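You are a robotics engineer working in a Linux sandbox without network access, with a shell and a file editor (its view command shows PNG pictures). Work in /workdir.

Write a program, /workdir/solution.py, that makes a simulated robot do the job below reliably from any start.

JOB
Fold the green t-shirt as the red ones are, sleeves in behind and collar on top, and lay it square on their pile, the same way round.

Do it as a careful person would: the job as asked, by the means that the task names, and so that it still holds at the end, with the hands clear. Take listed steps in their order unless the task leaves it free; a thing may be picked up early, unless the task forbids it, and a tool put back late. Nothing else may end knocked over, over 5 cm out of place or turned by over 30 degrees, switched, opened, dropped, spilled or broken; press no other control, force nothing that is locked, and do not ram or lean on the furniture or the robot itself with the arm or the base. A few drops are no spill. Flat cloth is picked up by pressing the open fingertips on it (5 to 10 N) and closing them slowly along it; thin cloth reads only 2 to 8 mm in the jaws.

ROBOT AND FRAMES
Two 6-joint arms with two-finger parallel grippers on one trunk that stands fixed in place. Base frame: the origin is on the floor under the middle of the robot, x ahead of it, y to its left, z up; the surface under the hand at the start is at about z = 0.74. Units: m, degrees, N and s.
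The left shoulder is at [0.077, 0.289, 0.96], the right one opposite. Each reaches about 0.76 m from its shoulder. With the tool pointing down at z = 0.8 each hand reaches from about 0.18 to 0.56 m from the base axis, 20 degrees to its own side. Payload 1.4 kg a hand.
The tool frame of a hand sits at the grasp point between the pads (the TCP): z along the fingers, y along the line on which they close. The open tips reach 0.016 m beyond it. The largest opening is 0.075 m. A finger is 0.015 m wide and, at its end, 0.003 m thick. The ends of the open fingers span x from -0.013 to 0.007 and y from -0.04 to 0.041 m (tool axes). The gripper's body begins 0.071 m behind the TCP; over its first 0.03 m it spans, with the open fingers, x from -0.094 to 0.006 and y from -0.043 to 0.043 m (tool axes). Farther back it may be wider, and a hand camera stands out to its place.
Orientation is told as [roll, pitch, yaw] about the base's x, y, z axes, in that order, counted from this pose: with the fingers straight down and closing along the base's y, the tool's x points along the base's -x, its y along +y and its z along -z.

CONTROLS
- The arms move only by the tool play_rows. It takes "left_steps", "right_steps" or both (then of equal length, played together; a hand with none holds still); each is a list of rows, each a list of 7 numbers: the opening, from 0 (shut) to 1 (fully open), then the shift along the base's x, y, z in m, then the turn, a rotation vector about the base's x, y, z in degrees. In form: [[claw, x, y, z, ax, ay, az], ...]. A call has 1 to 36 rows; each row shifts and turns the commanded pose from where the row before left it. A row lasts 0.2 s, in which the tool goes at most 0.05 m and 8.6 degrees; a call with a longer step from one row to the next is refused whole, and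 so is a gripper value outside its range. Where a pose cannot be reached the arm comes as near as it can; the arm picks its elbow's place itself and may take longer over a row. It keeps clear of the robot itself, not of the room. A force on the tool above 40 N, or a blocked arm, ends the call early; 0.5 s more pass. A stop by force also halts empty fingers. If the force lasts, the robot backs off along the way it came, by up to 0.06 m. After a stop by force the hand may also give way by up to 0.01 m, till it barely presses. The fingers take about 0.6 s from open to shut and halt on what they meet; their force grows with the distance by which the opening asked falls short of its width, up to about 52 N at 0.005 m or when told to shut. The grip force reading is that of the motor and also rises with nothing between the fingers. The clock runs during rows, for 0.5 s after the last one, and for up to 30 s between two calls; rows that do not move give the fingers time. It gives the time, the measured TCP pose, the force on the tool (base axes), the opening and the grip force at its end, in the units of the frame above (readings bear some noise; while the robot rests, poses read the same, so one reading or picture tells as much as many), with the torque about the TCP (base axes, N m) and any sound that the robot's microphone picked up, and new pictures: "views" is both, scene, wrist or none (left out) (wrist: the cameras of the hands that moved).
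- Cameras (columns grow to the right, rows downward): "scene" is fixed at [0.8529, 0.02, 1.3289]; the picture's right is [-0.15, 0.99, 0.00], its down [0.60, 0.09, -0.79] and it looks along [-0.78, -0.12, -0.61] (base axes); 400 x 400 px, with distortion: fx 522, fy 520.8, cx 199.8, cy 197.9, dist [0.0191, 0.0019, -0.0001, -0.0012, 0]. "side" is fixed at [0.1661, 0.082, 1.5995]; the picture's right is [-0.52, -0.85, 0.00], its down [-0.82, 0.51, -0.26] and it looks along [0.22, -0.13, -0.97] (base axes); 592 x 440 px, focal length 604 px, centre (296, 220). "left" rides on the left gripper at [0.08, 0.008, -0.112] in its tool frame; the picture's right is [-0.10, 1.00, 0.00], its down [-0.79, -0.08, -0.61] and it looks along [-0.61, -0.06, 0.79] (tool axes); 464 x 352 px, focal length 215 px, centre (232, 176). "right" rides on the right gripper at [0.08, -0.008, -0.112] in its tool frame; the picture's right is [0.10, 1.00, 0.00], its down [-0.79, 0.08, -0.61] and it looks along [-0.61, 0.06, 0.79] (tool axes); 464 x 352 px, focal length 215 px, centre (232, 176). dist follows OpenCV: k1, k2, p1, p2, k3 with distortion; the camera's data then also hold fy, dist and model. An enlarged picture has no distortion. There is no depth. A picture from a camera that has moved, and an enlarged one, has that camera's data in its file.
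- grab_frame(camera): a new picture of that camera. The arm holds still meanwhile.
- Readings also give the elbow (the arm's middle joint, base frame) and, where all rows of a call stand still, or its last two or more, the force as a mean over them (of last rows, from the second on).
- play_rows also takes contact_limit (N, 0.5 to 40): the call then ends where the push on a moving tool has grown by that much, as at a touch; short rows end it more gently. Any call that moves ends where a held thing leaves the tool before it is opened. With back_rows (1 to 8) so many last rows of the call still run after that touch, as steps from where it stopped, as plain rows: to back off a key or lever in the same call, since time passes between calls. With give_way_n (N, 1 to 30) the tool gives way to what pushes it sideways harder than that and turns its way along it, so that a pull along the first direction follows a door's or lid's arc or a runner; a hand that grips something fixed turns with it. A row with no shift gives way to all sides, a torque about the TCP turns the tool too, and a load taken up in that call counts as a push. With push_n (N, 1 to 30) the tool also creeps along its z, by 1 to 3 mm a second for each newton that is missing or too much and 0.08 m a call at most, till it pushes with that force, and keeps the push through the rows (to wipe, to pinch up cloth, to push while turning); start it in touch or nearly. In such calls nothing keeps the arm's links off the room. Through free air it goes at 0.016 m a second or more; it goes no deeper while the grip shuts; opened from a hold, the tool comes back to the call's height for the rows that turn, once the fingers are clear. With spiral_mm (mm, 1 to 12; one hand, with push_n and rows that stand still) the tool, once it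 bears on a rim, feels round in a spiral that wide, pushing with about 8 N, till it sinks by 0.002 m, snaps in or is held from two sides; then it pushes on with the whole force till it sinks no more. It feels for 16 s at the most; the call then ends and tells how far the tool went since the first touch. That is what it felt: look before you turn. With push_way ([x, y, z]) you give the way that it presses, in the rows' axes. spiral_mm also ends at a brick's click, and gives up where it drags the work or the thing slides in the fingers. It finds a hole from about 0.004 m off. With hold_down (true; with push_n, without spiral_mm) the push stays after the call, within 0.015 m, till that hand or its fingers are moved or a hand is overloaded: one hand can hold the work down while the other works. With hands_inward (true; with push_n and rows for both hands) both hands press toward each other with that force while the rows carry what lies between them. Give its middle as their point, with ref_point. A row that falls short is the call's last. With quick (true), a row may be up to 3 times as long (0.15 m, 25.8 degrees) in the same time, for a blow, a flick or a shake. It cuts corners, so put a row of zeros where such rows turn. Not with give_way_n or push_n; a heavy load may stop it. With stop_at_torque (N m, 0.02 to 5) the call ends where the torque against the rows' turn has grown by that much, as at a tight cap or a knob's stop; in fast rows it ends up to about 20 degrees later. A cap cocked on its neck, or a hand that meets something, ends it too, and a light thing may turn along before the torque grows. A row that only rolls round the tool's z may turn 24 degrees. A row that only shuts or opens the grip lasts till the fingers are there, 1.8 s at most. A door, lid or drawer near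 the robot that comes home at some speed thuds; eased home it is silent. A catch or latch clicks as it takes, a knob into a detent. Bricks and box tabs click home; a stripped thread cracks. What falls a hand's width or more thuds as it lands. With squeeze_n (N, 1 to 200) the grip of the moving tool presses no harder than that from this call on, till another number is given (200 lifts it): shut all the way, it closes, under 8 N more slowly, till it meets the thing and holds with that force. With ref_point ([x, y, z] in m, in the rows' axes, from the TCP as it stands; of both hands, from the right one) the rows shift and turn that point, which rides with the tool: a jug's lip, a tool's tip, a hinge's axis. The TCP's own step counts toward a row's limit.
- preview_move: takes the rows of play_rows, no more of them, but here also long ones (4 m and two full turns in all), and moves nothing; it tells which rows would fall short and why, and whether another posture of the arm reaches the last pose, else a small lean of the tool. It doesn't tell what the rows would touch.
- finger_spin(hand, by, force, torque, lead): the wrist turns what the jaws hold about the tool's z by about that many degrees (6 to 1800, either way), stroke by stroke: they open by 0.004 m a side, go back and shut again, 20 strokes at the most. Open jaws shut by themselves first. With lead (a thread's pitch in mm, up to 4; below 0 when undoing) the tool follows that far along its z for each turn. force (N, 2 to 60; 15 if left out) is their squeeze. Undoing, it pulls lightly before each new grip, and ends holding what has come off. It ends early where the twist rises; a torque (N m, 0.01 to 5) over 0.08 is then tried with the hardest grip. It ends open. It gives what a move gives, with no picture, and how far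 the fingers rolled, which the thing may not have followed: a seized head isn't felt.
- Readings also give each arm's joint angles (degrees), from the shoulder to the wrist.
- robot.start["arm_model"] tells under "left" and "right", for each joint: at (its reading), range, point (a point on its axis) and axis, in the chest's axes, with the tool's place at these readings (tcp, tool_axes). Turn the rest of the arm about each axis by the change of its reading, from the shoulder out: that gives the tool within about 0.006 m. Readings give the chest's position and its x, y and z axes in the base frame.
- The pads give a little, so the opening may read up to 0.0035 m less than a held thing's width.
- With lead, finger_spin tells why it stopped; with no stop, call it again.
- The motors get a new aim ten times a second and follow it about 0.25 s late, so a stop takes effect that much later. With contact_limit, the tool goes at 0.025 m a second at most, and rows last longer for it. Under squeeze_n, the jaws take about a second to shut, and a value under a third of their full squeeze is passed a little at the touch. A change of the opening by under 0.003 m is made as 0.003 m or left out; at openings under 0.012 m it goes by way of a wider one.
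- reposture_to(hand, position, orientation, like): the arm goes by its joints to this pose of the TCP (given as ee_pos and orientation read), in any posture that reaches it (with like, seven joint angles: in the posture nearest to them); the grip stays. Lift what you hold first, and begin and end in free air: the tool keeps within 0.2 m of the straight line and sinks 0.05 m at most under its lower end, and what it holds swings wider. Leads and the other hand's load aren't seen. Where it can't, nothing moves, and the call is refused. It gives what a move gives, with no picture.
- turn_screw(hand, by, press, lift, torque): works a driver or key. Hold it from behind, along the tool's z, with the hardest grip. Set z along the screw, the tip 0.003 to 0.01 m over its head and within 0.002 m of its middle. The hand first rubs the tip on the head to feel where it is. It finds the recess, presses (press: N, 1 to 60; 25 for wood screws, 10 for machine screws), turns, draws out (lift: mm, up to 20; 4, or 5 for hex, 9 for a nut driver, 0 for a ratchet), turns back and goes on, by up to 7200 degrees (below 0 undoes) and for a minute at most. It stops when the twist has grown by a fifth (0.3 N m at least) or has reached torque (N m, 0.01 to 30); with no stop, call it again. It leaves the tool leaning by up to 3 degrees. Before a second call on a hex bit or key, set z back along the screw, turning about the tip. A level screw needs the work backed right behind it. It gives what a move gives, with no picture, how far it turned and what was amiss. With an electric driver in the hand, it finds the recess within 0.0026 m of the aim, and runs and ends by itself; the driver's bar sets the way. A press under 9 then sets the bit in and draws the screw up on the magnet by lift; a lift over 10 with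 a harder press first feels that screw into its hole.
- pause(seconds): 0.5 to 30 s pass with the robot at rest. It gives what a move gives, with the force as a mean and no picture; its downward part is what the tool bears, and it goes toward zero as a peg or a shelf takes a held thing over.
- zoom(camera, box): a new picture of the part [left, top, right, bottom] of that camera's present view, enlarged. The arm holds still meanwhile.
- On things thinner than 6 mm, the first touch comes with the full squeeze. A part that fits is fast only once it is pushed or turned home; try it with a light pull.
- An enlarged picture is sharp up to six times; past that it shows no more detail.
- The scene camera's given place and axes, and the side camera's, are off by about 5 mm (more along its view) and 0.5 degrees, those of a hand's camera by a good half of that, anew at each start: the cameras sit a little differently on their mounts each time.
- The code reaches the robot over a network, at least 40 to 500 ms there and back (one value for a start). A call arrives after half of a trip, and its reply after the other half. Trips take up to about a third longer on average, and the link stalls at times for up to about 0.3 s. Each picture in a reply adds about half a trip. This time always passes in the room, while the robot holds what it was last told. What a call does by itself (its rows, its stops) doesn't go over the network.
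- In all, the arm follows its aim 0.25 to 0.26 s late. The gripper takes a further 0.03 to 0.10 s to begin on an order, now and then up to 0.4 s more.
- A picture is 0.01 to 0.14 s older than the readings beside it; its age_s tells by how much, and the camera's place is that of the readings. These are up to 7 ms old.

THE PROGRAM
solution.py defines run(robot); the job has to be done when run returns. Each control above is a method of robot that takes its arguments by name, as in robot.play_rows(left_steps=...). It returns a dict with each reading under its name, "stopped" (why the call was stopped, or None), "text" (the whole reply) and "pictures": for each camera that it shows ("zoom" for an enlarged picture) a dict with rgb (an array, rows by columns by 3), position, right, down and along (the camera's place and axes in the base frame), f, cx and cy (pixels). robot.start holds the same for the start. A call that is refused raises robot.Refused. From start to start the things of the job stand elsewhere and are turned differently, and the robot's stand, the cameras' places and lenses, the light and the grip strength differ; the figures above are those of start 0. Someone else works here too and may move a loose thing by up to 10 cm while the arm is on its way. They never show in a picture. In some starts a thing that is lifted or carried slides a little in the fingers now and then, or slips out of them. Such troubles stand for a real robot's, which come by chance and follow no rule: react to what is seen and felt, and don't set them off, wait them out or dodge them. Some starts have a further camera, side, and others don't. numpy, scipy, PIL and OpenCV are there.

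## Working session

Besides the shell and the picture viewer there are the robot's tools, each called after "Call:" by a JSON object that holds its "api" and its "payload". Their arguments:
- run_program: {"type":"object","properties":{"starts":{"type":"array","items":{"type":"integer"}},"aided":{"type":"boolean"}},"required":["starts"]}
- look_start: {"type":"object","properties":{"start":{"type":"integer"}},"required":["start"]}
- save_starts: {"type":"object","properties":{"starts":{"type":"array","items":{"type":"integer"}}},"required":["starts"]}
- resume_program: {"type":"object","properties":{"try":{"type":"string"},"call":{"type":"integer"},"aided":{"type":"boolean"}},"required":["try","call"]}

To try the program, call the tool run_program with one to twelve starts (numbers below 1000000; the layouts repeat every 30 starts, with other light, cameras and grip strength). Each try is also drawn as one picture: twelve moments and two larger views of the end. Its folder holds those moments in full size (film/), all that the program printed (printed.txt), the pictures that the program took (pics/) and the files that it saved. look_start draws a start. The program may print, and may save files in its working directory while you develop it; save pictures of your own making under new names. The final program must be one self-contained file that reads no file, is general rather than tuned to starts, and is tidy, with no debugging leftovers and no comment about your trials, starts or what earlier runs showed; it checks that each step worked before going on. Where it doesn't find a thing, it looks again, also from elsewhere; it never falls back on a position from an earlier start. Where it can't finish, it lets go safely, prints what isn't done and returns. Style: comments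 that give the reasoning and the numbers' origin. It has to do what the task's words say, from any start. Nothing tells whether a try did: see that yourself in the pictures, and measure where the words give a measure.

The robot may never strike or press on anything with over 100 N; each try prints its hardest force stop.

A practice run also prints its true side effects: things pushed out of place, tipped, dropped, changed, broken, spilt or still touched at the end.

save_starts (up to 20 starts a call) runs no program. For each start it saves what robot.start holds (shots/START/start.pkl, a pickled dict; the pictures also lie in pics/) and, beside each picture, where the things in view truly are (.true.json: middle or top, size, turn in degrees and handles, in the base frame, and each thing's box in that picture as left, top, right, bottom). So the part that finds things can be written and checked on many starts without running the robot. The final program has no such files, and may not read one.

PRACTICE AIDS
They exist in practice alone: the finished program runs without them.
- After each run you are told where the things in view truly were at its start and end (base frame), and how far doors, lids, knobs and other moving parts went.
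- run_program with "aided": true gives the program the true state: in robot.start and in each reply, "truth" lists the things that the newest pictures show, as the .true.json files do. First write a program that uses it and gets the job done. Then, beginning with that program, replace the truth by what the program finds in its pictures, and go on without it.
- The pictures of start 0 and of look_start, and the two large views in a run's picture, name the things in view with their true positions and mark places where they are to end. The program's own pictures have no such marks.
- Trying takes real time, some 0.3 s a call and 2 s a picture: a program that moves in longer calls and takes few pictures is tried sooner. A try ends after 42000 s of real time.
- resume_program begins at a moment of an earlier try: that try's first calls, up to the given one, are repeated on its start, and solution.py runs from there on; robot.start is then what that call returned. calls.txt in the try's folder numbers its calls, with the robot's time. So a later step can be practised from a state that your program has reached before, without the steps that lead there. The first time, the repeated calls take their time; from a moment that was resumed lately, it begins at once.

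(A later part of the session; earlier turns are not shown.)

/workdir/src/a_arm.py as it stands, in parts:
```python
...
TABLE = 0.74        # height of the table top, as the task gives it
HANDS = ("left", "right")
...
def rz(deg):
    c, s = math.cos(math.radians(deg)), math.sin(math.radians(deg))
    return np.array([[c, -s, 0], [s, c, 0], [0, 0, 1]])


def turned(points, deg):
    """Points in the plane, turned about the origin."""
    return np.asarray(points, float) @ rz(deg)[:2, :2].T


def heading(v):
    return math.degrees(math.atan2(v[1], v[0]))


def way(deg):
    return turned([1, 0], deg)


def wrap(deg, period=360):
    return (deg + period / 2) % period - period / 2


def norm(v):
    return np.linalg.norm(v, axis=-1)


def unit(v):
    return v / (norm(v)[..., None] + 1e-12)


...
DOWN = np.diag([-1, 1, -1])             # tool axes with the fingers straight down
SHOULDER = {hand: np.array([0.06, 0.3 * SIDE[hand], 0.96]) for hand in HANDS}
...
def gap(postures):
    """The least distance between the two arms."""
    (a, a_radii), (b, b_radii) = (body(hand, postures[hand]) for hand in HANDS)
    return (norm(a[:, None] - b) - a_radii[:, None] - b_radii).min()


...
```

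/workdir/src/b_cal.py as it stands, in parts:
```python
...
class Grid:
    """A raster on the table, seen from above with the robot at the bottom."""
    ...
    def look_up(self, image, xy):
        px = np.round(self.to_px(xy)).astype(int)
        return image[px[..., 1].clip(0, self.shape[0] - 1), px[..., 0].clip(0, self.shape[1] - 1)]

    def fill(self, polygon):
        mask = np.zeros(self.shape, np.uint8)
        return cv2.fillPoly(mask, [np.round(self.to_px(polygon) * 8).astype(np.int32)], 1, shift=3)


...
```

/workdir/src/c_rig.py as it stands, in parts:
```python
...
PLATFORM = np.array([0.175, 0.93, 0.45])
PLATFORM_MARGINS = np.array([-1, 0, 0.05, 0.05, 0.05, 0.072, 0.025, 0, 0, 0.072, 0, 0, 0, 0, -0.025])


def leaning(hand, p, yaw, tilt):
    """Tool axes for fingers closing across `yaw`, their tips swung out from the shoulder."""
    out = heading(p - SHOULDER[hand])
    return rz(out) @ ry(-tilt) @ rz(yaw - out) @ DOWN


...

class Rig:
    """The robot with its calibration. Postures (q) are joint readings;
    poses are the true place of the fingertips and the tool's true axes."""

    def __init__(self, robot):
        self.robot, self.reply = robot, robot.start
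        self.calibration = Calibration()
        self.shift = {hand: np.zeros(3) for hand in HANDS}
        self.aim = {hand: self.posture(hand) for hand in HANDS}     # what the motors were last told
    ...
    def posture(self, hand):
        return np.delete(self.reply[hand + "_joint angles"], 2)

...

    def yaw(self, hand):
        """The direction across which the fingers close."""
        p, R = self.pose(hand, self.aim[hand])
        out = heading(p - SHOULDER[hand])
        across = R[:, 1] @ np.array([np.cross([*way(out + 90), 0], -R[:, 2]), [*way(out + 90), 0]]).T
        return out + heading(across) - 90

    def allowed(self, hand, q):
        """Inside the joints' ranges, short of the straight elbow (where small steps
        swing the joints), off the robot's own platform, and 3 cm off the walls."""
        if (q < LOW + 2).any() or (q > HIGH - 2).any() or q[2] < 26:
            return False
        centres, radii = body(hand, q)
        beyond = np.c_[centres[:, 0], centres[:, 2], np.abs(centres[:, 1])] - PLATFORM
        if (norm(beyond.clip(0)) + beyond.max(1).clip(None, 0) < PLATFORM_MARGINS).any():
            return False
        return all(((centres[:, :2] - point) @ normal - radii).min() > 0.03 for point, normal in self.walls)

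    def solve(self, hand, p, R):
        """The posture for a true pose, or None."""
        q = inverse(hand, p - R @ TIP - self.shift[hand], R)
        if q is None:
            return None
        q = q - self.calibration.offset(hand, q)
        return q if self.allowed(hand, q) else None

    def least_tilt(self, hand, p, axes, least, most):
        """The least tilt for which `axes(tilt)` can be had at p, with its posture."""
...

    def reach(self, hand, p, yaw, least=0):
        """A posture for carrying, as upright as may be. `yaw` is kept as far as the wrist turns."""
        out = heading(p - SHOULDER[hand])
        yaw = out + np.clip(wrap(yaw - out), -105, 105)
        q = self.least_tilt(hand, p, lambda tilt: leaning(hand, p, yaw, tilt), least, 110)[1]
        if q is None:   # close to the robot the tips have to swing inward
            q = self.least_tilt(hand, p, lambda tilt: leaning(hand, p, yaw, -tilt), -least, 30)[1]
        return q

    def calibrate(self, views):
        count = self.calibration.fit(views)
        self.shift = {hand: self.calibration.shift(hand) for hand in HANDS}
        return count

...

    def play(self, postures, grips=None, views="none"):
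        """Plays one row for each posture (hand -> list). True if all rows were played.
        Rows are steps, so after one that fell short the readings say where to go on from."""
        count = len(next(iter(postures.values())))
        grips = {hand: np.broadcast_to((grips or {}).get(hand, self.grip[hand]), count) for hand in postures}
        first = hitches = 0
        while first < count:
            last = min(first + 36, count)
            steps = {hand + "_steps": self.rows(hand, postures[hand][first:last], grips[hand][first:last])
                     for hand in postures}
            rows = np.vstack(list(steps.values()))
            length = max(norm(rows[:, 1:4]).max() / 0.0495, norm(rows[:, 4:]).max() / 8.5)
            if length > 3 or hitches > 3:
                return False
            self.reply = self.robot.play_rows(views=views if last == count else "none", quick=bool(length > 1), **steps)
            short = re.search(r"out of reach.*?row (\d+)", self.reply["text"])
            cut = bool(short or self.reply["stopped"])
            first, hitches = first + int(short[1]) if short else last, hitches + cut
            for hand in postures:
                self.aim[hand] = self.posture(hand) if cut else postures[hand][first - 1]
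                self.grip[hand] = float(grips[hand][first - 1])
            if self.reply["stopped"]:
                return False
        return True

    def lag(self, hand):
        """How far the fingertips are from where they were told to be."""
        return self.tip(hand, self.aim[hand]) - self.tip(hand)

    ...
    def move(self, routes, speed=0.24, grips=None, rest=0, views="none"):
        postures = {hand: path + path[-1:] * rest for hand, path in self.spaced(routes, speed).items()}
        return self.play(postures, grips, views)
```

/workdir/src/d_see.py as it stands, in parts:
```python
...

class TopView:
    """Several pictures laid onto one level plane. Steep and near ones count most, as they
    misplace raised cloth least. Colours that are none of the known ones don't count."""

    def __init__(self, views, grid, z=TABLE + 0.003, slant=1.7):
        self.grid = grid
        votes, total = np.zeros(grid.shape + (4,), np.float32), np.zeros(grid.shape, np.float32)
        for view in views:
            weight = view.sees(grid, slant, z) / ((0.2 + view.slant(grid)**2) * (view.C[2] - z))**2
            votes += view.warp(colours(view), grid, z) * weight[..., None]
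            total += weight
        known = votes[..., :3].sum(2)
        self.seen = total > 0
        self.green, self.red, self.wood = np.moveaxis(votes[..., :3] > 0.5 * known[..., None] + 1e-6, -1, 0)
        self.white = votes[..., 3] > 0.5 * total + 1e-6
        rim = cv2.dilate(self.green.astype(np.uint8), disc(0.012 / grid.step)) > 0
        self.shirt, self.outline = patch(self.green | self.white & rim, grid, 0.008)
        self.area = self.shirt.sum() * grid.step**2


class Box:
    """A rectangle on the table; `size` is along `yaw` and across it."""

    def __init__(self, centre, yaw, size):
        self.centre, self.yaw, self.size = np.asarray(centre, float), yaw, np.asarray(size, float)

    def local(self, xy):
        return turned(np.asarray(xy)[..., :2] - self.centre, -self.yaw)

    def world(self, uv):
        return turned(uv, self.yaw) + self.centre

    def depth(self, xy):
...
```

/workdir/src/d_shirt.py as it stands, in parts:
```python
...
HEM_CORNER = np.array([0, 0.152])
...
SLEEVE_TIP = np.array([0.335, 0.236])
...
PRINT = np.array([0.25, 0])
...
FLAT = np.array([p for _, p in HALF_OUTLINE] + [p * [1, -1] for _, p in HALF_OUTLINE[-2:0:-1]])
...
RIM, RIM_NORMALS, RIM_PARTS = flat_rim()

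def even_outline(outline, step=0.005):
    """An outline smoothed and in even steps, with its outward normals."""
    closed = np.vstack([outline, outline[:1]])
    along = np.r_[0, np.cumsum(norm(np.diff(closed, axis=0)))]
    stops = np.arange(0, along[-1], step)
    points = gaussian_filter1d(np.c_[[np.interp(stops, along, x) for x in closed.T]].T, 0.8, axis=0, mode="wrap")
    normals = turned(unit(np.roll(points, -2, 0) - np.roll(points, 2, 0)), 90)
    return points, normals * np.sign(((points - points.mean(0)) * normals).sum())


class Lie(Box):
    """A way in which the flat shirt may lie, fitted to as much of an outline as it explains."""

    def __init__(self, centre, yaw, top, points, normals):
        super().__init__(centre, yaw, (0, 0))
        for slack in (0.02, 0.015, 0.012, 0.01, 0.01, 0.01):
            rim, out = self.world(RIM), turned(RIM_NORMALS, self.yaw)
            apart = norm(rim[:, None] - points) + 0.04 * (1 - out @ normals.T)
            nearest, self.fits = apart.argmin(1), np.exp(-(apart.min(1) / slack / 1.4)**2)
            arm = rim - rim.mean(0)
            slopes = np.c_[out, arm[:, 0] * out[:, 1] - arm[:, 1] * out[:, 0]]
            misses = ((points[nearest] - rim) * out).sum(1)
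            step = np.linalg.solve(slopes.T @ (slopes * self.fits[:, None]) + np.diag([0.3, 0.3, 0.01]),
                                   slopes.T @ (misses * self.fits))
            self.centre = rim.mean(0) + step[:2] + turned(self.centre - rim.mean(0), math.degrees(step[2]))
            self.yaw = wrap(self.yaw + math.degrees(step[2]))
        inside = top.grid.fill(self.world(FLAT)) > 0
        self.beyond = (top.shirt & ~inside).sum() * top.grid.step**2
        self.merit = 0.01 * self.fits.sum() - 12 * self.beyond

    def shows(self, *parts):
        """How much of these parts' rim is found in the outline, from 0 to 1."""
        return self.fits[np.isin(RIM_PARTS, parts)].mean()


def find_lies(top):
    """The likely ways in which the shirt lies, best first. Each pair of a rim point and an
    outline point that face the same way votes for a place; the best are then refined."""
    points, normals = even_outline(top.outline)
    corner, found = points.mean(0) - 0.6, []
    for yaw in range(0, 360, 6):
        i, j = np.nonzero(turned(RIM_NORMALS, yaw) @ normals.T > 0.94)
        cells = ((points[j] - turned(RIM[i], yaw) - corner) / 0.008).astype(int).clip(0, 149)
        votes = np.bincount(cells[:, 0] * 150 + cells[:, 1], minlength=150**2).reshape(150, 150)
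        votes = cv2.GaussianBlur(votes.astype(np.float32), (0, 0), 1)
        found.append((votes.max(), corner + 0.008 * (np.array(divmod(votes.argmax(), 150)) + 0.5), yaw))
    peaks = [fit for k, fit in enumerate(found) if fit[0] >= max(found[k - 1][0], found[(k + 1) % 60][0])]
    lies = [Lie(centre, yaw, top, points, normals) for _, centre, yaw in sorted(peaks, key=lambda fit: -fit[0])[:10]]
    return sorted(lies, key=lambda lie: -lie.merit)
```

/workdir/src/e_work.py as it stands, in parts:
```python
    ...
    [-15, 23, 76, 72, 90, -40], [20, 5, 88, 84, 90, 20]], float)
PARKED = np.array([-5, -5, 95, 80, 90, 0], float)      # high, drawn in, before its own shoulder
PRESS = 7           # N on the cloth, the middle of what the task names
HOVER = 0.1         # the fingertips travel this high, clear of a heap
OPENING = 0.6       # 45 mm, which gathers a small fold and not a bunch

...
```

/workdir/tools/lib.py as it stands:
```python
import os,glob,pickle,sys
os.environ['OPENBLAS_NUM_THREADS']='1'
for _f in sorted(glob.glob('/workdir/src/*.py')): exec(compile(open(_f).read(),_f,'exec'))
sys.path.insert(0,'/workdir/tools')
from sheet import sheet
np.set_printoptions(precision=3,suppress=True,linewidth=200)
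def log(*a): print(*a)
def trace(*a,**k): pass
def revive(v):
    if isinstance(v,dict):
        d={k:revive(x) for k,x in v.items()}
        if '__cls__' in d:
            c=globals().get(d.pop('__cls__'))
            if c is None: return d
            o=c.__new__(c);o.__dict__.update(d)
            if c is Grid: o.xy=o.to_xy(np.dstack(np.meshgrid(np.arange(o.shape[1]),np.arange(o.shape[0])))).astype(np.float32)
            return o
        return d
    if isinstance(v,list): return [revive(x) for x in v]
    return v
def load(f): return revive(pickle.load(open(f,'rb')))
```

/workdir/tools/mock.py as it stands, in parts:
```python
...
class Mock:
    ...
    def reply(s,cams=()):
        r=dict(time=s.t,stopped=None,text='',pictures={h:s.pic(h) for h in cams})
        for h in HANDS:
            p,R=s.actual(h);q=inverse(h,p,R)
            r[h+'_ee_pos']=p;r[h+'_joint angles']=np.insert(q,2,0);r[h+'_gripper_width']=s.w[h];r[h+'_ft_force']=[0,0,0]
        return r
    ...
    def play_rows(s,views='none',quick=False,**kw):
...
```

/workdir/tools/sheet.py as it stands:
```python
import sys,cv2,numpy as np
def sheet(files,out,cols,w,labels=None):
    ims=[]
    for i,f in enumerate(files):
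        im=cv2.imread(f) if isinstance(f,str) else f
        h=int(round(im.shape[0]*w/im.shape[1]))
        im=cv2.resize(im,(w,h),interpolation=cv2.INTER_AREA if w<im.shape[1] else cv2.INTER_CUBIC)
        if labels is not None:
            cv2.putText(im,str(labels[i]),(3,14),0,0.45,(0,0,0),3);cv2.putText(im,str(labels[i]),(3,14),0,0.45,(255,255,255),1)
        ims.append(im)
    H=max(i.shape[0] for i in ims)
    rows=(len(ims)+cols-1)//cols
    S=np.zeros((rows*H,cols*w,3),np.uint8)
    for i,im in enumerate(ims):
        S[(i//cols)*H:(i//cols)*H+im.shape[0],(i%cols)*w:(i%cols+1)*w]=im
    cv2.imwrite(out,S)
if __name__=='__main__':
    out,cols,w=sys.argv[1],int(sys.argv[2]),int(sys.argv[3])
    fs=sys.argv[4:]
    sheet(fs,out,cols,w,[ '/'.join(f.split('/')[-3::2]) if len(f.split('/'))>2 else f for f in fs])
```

```bash
cd /workdir && cp -r src old/src_010 && python3 - <<'E'
s=open('src/c_rig.py').read()
a=s.index('def leaning(');b=s.index('class Rig:')
s=s[:a]+'''def stance(yaw, lean):
    """Tool axes for fingers closing across `yaw`, their tips swung toward `lean` by its length in degrees."""
    return Rotation.from_rotvec([lean[1], -lean[0], 0], degrees=True).as_matrix() @ rz(yaw) @ DOWN


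'''+s[b:]
a=s.index('    def yaw(self');b=s.index('    def allowed(')
s=s[:a]+s[b:]
s=s.replace('''        swing the joints), off the robot's own platform, and 3 cm off the walls."""''','''        swing the joints), off the robot's own platform and the table, and 3 cm off the walls."""''')
s=s.replace('''        return all(((centres[:, :2] - point)''','''        if (centres[9:, 2] - radii[9:]).min() < min(TABLE, centres[6, 2]):
            return False
        return all(((centres[:, :2] - point)''')
a=s.index('    def reach(');b=s.index('    def calibrate(')
s=s[:a]+'''    def reach(self, hand, p, yaw, lean=(0, 0)):
        """A posture for carrying, or None. `yaw` and `lean` are kept as far as the arm allows:
        far off the tips have to swing outward, and close to the robot inward."""
        out = heading(p - SHOULDER[hand])
        yaw = out + np.clip(yaw - out, -WRIST_TURN, WRIST_TURN)
        for share, most in itertools.product((1, 0.6, 0) if any(lean) else (0,), (110, -30)):
            swing = way(out) * np.sign(most)
            q = self.least_tilt(hand, p, lambda tilt: stance(yaw, np.multiply(lean, share) + tilt * swing), 0, abs(most))[1]
            if q is not None:
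                return q
        return None

'''+s[b:]
s=s.replace("PLATFORM_MARGINS = np","WRIST_TURN = 105    # the last joint's range, less what its offset may take\nPLATFORM_MARGINS = np") if 0 else s
s=s.replace("0, 0, 0, 0, -0.025])\n","0, 0, 0, 0, -0.025])\nWRIST_TURN = 105    # the last joint's range, less what its offset may take\nCLEAR = 0.025       # the gap between the arms below which the robot may refuse to go on\n")
a=s.index('    def play(');b=s.index('    def lag(')
s=s[:a]+'''    def play(self, postures, grips=None, views="none"):
        """Plays one row for each posture (hand -> list). True if all rows were played.
        Rows are steps, so after one that fell short the readings say where to go on from.
        A hand that has lost its cloth goes on too; one that has met something does not."""
        count = len(next(iter(postures.values())))
        grips = {hand: np.broadcast_to((grips or {}).get(hand, self.grip[hand]), count) for hand in postures}
        first = hitches = 0
        while first < count:
            last = min(first + 36, count)
            steps = {hand + "_steps": self.rows(hand, postures[hand][first:last], grips[hand][first:last])
                     for hand in postures}
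            rows = np.vstack(list(steps.values()))
            length = max(norm(rows[:, 1:4]).max() / 0.0495, norm(rows[:, 4:]).max() / 8.5)
            if length > 3 or hitches > 3:
                return False
            self.reply = self.robot.play_rows(views=views if last == count else "none", quick=bool(length > 1), **steps)
            cut = re.search(r"(?:out of reach|stopped).*?row (\\d+)", self.reply["text"])
            first, hitches = first + int(cut[1]) if cut else last, hitches + bool(cut)
            for hand in postures:
                self.aim[hand] = self.posture(hand) if cut or self.reply["stopped"] else postures[hand][first - 1]
                self.grip[hand] = float(grips[hand][first - 1])
            if re.search("force|blocked", str(self.reply["stopped"])):
                return False
        return True

'''+s[b:]
s+='''
    def keep_apart(self, routes, start=None):
        """Whether the arms keep clear of each other along the routes."""
        count = len(next(iter(routes.values())))
        start = dict(self.aim, **(start or {}))
        left, right = (np.array([start[hand], *routes.get(hand, [start[hand]] * count)]) for hand in HANDS)
        least = min(CLEAR, gap(start))
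        for k in range(count):
            parts = math.ceil(np.abs(np.r_[left[k + 1] - left[k], right[k + 1] - right[k]]).max() / 12)
            for share in np.linspace(0, 1, parts + 1)[1:]:
                if gap({"left": left[k] + share * (left[k + 1] - left[k]),
                        "right": right[k] + share * (right[k + 1] - right[k])}) < least - 1e-6:
                    return False
        return True

    def travel(self, goals, grips=None, rest=0, views="none"):
        """Takes empty hands to postures: straight, one after the other, or by way of parking."""
        goals = dict(self.aim, **goals)
        ways = {hand: [[goals[hand]] * 2, [self.aim[hand], goals[hand]], [PARKED, goals[hand]]] for hand in HANDS}
        for left, right in sorted(itertools.product(range(3), repeat=2), key=sum):
            routes = {"left": ways["left"][left], "right": ways["right"][right]}
            routes = {hand: route for hand, route in routes.items() if np.abs(np.array(route) - self.aim[hand]).max() > 0}
            if not routes or self.keep_apart(routes):
                break
        return self.move(routes or {"right": [goals["right"]]}, 0.45, grips, rest, views)
'''
s=s.replace("\n\ndef stance(","PARKED = np.array([-5, -5, 95, 80, 90, 0], float)      # high, drawn in, before its own shoulder\n\n\ndef stance(",1) if 0 else s
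s=s.replace("may refuse to go on\n","may refuse to go on\nPARKED = np.array([-5, -5, 95, 80, 90, 0], float)      # high, drawn in, before its own shoulder\n")
open('src/c_rig.py','w').write(s)

s=open('src/d_shirt.py').read()
a=s.index('class Lie(');b=s.index('def find_lies(')
s=s[:a]+'''class Lie(Box):
    """A way in which the flat shirt may lie, fitted to as much of an outline as it explains.
    With `about`, a place on the shirt, only the rim near that place counts."""

    def __init__(self, centre, yaw, top, about=None):
        super().__init__(centre, yaw, (0, 0))
        self.top = top
        heed = np.ones(len(RIM)) if about is None else np.exp(-(norm(RIM - about) / 0.13)**2)
        for slack in (0.028, 0.021, 0.017, 0.014, 0.014, 0.014):
            rim, out = self.world(RIM), turned(RIM_NORMALS, self.yaw)
            apart = norm(rim[:, None] - top.rim) + 0.04 * (1 - out @ top.normals.T)
            self.fits = np.exp(-(apart.min(1) / slack)**2)
            pivot = heed @ rim / heed.sum()
            slopes = np.c_[out, (turned(rim - pivot, 90) * out).sum(1)]
            misses = ((top.rim[apart.argmin(1)] - rim) * out).sum(1)
            step = np.linalg.solve(slopes.T @ (slopes * (heed * self.fits)[:, None]) + np.diag([0.3, 0.3, 0.01]),
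                                   slopes.T @ (misses * heed * self.fits))
            self.centre = pivot + step[:2] + turned(self.centre - pivot, math.degrees(step[2]))
            self.yaw = wrap(self.yaw + math.degrees(step[2]))
        self.share = heed @ self.fits / heed.sum()
        # The length of rim that is found, less a charge for cloth outside the shirt's shape.
        beyond = (top.shirt & (top.grid.fill(self.world(FLAT)) == 0)).sum() * top.grid.step**2
        self.merit = 0.01 * self.fits.sum() - 12 * beyond

    def near(self, place):
        return Lie(self.centre, self.yaw, self.top, place)

    def shows(self, *parts):
        """How much of these parts' rim is found in the outline, from 0 to 1."""
        return self.fits[np.isin(RIM_PARTS, parts)].mean()

    def corner(self, place, outward, within):
        """The outline's outermost point near a corner of the shirt, or None."""
        rim = self.local(self.top.rim)
        near = np.flatnonzero(norm(rim - place) < within)
        return self.top.rim[near[(rim[near] @ outward).argmax()]] if len(near) else None

    def hem_corner(self, side):
        return self.corner(HEM_CORNER * [1, side], [-1, 0.6 * side], 0.09)

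    def sleeve_tip(self, side):
        return self.corner(SLEEVE_TIP * [1, side], [0.5, side], 0.1)

    def print_shows(self):
        """The area of white print on the chest."""
        chest = (np.abs(self.local(self.top.grid.xy[self.top.white & self.top.shirt]) - PRINT) < 0.11).all(1)
        return chest.sum() * self.top.grid.step**2


'''+s[b:]
a=s.index('def even_outline');b=s.index('class Lie(')
ev=s[a:b];s=s[:a]+s[b:]
s=s.replace("    points, normals = even_outline(top.outline)\n","    points, normals = top.rim, top.normals\n").replace("Lie(centre, yaw, top, points, normals)","Lie(centre, yaw, top)")
open('src/d_shirt.py','w').write(s)
s=open('src/d_see.py').read()
s=s.replace("class TopView:",ev+"class TopView:")
s=s.replace("        self.area = self.shirt.sum() * grid.step**2\n",'''        self.area = self.shirt.sum() * grid.step**2
        self.rim, self.normals = even_outline(self.outline) if self.area > 0.001 else np.zeros((2, 0, 2))

    def unseen(self):
        """Points just outside the shirt's outline that no picture shows."""
        beyond = self.rim + 0.012 * self.normals
        return beyond[~self.grid.look_up(self.seen, beyond)]

    def inward(self, tip):
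        """The direction from a point of the outline into the cloth, and how much of the
        ground round that point is cloth: a half at an edge, a quarter at a corner."""
        cloth = self.grid.xy[self.shirt]
        near = cloth[norm(cloth - tip) < 0.045]
        return unit(near.mean(0) - tip), len(near) * self.grid.step**2 / (math.pi * 0.045**2)
''')
open('src/d_see.py','w').write(s)
E
cat > /tmp/t.py <<'E'
exec(open('/workdir/tools/lib.py').read())
for f in sorted(glob.glob('/workdir/runs/010_start*/tr_*laid.pkl')):
    d=load(f);top=TopView(d['views'],Grid((0.45,0),(0.42,0.75),0.003));l=find_lies(top)[0];K=np.array(d['truth']['own_corners'])[:,:2]
    if l.merit<0.33: continue
    o=f"{f.split('start')[1][:9]:10s} m{l.merit:.2f} pr{l.print_shows()*1e4:3.0f} uns{len(top.unseen())}"
    for s in (1,-1):
        c='+-'[s<0];h,t=l.hem_corner(s),l.sleeve_tip(s)
        e=lambda p,K:'  --   ' if p is None else f'{norm(K-p).min()*100:2.0f}/{top.inward(p)[1]:.2f}'
        o+=f" | side {l.shows('side'+c):.2f} sl {l.shows('sleeve'+c):.2f} sh {l.shows('shoulder'+c):.2f} hem {l.shows('hem'+c):.2f} H{e(h,K[:2])} T{e(t,K[2:])} near {l.near([0.02,0.09*s]).share:.2f} {l.near([0.385,0.09*s]).share:.2f}"
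    print(o)
E
python3 /tmp/t.py
```

```text
0/tr_036_  m0.78 pr  0 uns0 | side 0.87 sl 0.00 sh 0.00 hem 0.96 H 0/0.33 T  --    near 0.95 0.04 | side 0.97 sl 0.23 sh 0.00 hem 0.99 H 1/0.31 T 0/0.22 near 0.98 0.12
0/tr_044_  m0.65 pr 28 uns0 | side 0.61 sl 0.29 sh 0.88 hem 0.00 H 5/0.35 T 1/0.28 near 0.87 0.73 | side 0.44 sl 0.25 sh 0.96 hem 0.00 H 4/0.38 T 5/0.41 near 0.87 0.79
0/tr_051_  m0.61 pr  0 uns0 | side 0.47 sl 0.00 sh 0.00 hem 0.93 H 1/0.33 T  --    near 0.92 0.03 | side 0.83 sl 0.00 sh 0.00 hem 0.98 H 1/0.28 T  --    near 0.96 0.04
1/tr_034_  m0.68 pr  0 uns0 | side 0.84 sl 0.02 sh 0.00 hem 0.95 H 1/0.33 T 5/0.29 near 0.95 0.04 | side 0.88 sl 0.01 sh 0.00 hem 0.98 H 2/0.29 T 4/0.39 near 0.97 0.09
1/tr_042_  m0.88 pr  0 uns0 | side 0.71 sl 0.24 sh 0.98 hem 0.00 H 4/0.34 T 4/0.33 near 0.93 0.78 | side 0.72 sl 0.75 sh 0.94 hem 0.07 H 2/0.34 T 1/0.38 near 0.95 0.91
1/tr_049_  m0.69 pr  0 uns0 | side 0.77 sl 0.00 sh 0.00 hem 0.95 H 1/0.30 T  --    near 0.95 0.04 | side 0.87 sl 0.00 sh 0.00 hem 0.99 H 1/0.29 T  --    near 0.98 0.05
14/tr_037  m0.59 pr  5 uns0 | side 0.89 sl 0.75 sh 0.96 hem 0.05 H 3/0.28 T 1/0.34 near 0.45 0.85 | side 0.00 sl 0.00 sh 0.13 hem 0.00 H  --    T  --    near 0.02 0.51
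14/tr_046  m0.53 pr  0 uns0 | side 0.39 sl 0.43 sh 0.88 hem 0.00 H 1/0.34 T 4/0.47 near 0.90 0.73 | side 0.30 sl 0.26 sh 0.50 hem 0.00 H 4/0.39 T 3/0.34 near 0.74 0.64
18/tr_036  m0.43 pr  0 uns0 | side 0.87 sl 0.87 sh 0.01 hem 0.00 H 1/0.17 T 1/0.33 near 0.41 0.40 | side 0.00 sl 0.00 sh 0.02 hem 0.00 H  --    T  --    near 0.02 0.23
18/tr_051  m0.44 pr  0 uns0 | side 0.86 sl 0.87 sh 0.02 hem 0.00 H 1/0.17 T 1/0.32 near 0.41 0.41 | side 0.00 sl 0.00 sh 0.08 hem 0.00 H  --    T  --    near 0.02 0.23
19/tr_035  m0.37 pr  0 uns0 | side 0.68 sl 0.84 sh 0.02 hem 0.00 H 1/0.14 T 1/0.30 near 0.19 0.53 | side 0.00 sl 0.00 sh 0.00 hem 0.00 H  --    T  --    near 0.01 0.31
21/tr_036  m0.74 pr  0 uns0 | side 0.75 sl 0.00 sh 0.00 hem 0.97 H 1/0.35 T  --    near 0.95 0.03 | side 0.94 sl 0.23 sh 0.00 hem 0.99 H 1/0.29 T 0/0.24 near 0.98 0.11
21/tr_044  m0.78 pr 11 uns0 | side 0.64 sl 0.81 sh 0.83 hem 0.00 H 4/0.39 T 0/0.30 near 0.86 0.87 | side 0.54 sl 0.19 sh 0.95 hem 0.00 H 2/0.35 T 6/0.42 near 0.87 0.77
23/tr_035  m0.50 pr 18 uns0 | side 0.90 sl 0.93 sh 0.21 hem 0.18 H 2/0.37 T 1/0.34 near 0.51 0.74 | side 0.00 sl 0.00 sh 0.00 hem 0.00 H  --    T  --    near 0.03 0.36
23/tr_044  m0.87 pr  0 uns0 | side 0.76 sl 0.59 sh 0.94 hem 0.02 H 1/0.32 T 1/0.36 near 0.92 0.87 | side 0.53 sl 0.32 sh 0.95 hem 0.41 H 4/0.32 T 3/0.38 near 0.94 0.82
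3/tr_036_  m0.46 pr  0 uns0 | side 0.77 sl 0.86 sh 0.04 hem 0.00 H 0/0.21 T 1/0.33 near 0.27 0.53 | side 0.00 sl 0.00 sh 0.58 hem 0.00 H  --    T  --    near 0.01 0.35
3/tr_044_  m0.96 pr  3 uns0 | side 0.68 sl 0.86 sh 0.60 hem 0.00 H 3/0.31 T 1/0.31 near 0.80 0.92 | side 0.67 sl 0.57 sh 0.92 hem 0.36 H 1/0.31 T 4/0.46 near 0.87 0.82
3/tr_051_  m0.54 pr  0 uns0 | side 0.69 sl 0.00 sh 0.00 hem 0.81 H 1/0.35 T 7/0.41 near 0.85 0.46 | side 0.45 sl 0.00 sh 0.00 hem 0.97 H 1/0.30 T  --    near 0.93 0.05
4/tr_035_  m0.54 pr 27 uns0 | side 0.54 sl 0.87 sh 0.95 hem 0.00 H 0/0.22 T 1/0.30 near 0.39 0.87 | side 0.00 sl 0.02 sh 0.46 hem 0.00 H  --    T 6/0.39 near 0.01 0.58
4/tr_046_  m0.81 pr  0 uns0 | side 0.44 sl 0.84 sh 0.94 hem 0.00 H 1/0.31 T 1/0.28 near 0.40 0.91 | side 0.74 sl 0.29 sh 0.90 hem 0.04 H 1/0.21 T 4/0.38 near 0.42 0.81
4/tr_060_  m0.94 pr 36 uns0 | side 0.55 sl 0.49 sh 0.95 hem 0.00 H 4/0.40 T 5/0.36 near 0.74 0.84 | side 0.73 sl 0.95 sh 0.98 hem 0.02 H 4/0.34 T 1/0.32 near 0.92 0.95
4/tr_068_  m0.72 pr  0 uns0 | side 0.86 sl 0.00 sh 0.00 hem 0.96 H 1/0.32 T10/0.37 near 0.96 0.48 | side 0.89 sl 0.00 sh 0.00 hem 0.98 H 1/0.28 T  --    near 0.97 0.49
5/tr_035_  m0.50 pr 21 uns0 | side 0.67 sl 0.86 sh 0.97 hem 0.01 H 3/0.35 T 1/0.30 near 0.44 0.81 | side 0.00 sl 0.00 sh 0.00 hem 0.00 H  --    T 9/0.32 near 0.02 0.42
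5/tr_050_  m0.51 pr 23 uns0 | side 0.66 sl 0.87 sh 0.98 hem 0.01 H 3/0.34 T 1/0.32 near 0.43 0.81 | side 0.00 sl 0.00 sh 0.00 hem 0.00 H  --    T 8/0.34 near 0.02 0.41
5/tr_065_  m0.51 pr 21 uns0 | side 0.67 sl 0.88 sh 0.98 hem 0.01 H 3/0.36 T 1/0.32 near 0.44 0.80 | side 0.00 sl 0.00 sh 0.00 hem 0.00 H  --    T 8/0.34 near 0.02 0.42
5/tr_080_  m0.51 pr 22 uns0 | side 0.68 sl 0.87 sh 0.98 hem 0.01 H 3/0.35 T 1/0.31 near 0.45 0.81 | side 0.00 sl 0.00 sh 0.00 hem 0.00 H  --    T 9/0.33 near 0.02 0.41
8/tr_035_  m0.58 pr 21 uns0 | side 0.88 sl 0.84 sh 0.93 hem 0.11 H 0/0.29 T 1/0.32 near 0.53 0.82 | side 0.00 sl 0.00 sh 0.06 hem 0.00 H  --    T11/0.28 near 0.03 0.57
8/tr_047_  m0.35 pr  0 uns0 | side 0.00 sl 0.00 sh 0.00 hem 0.21 H  --    T  --    near 0.12 0.01 | side 0.93 sl 0.21 sh 0.01 hem 0.31 H16/0.37 T36/0.08 near 0.58 0.20
```

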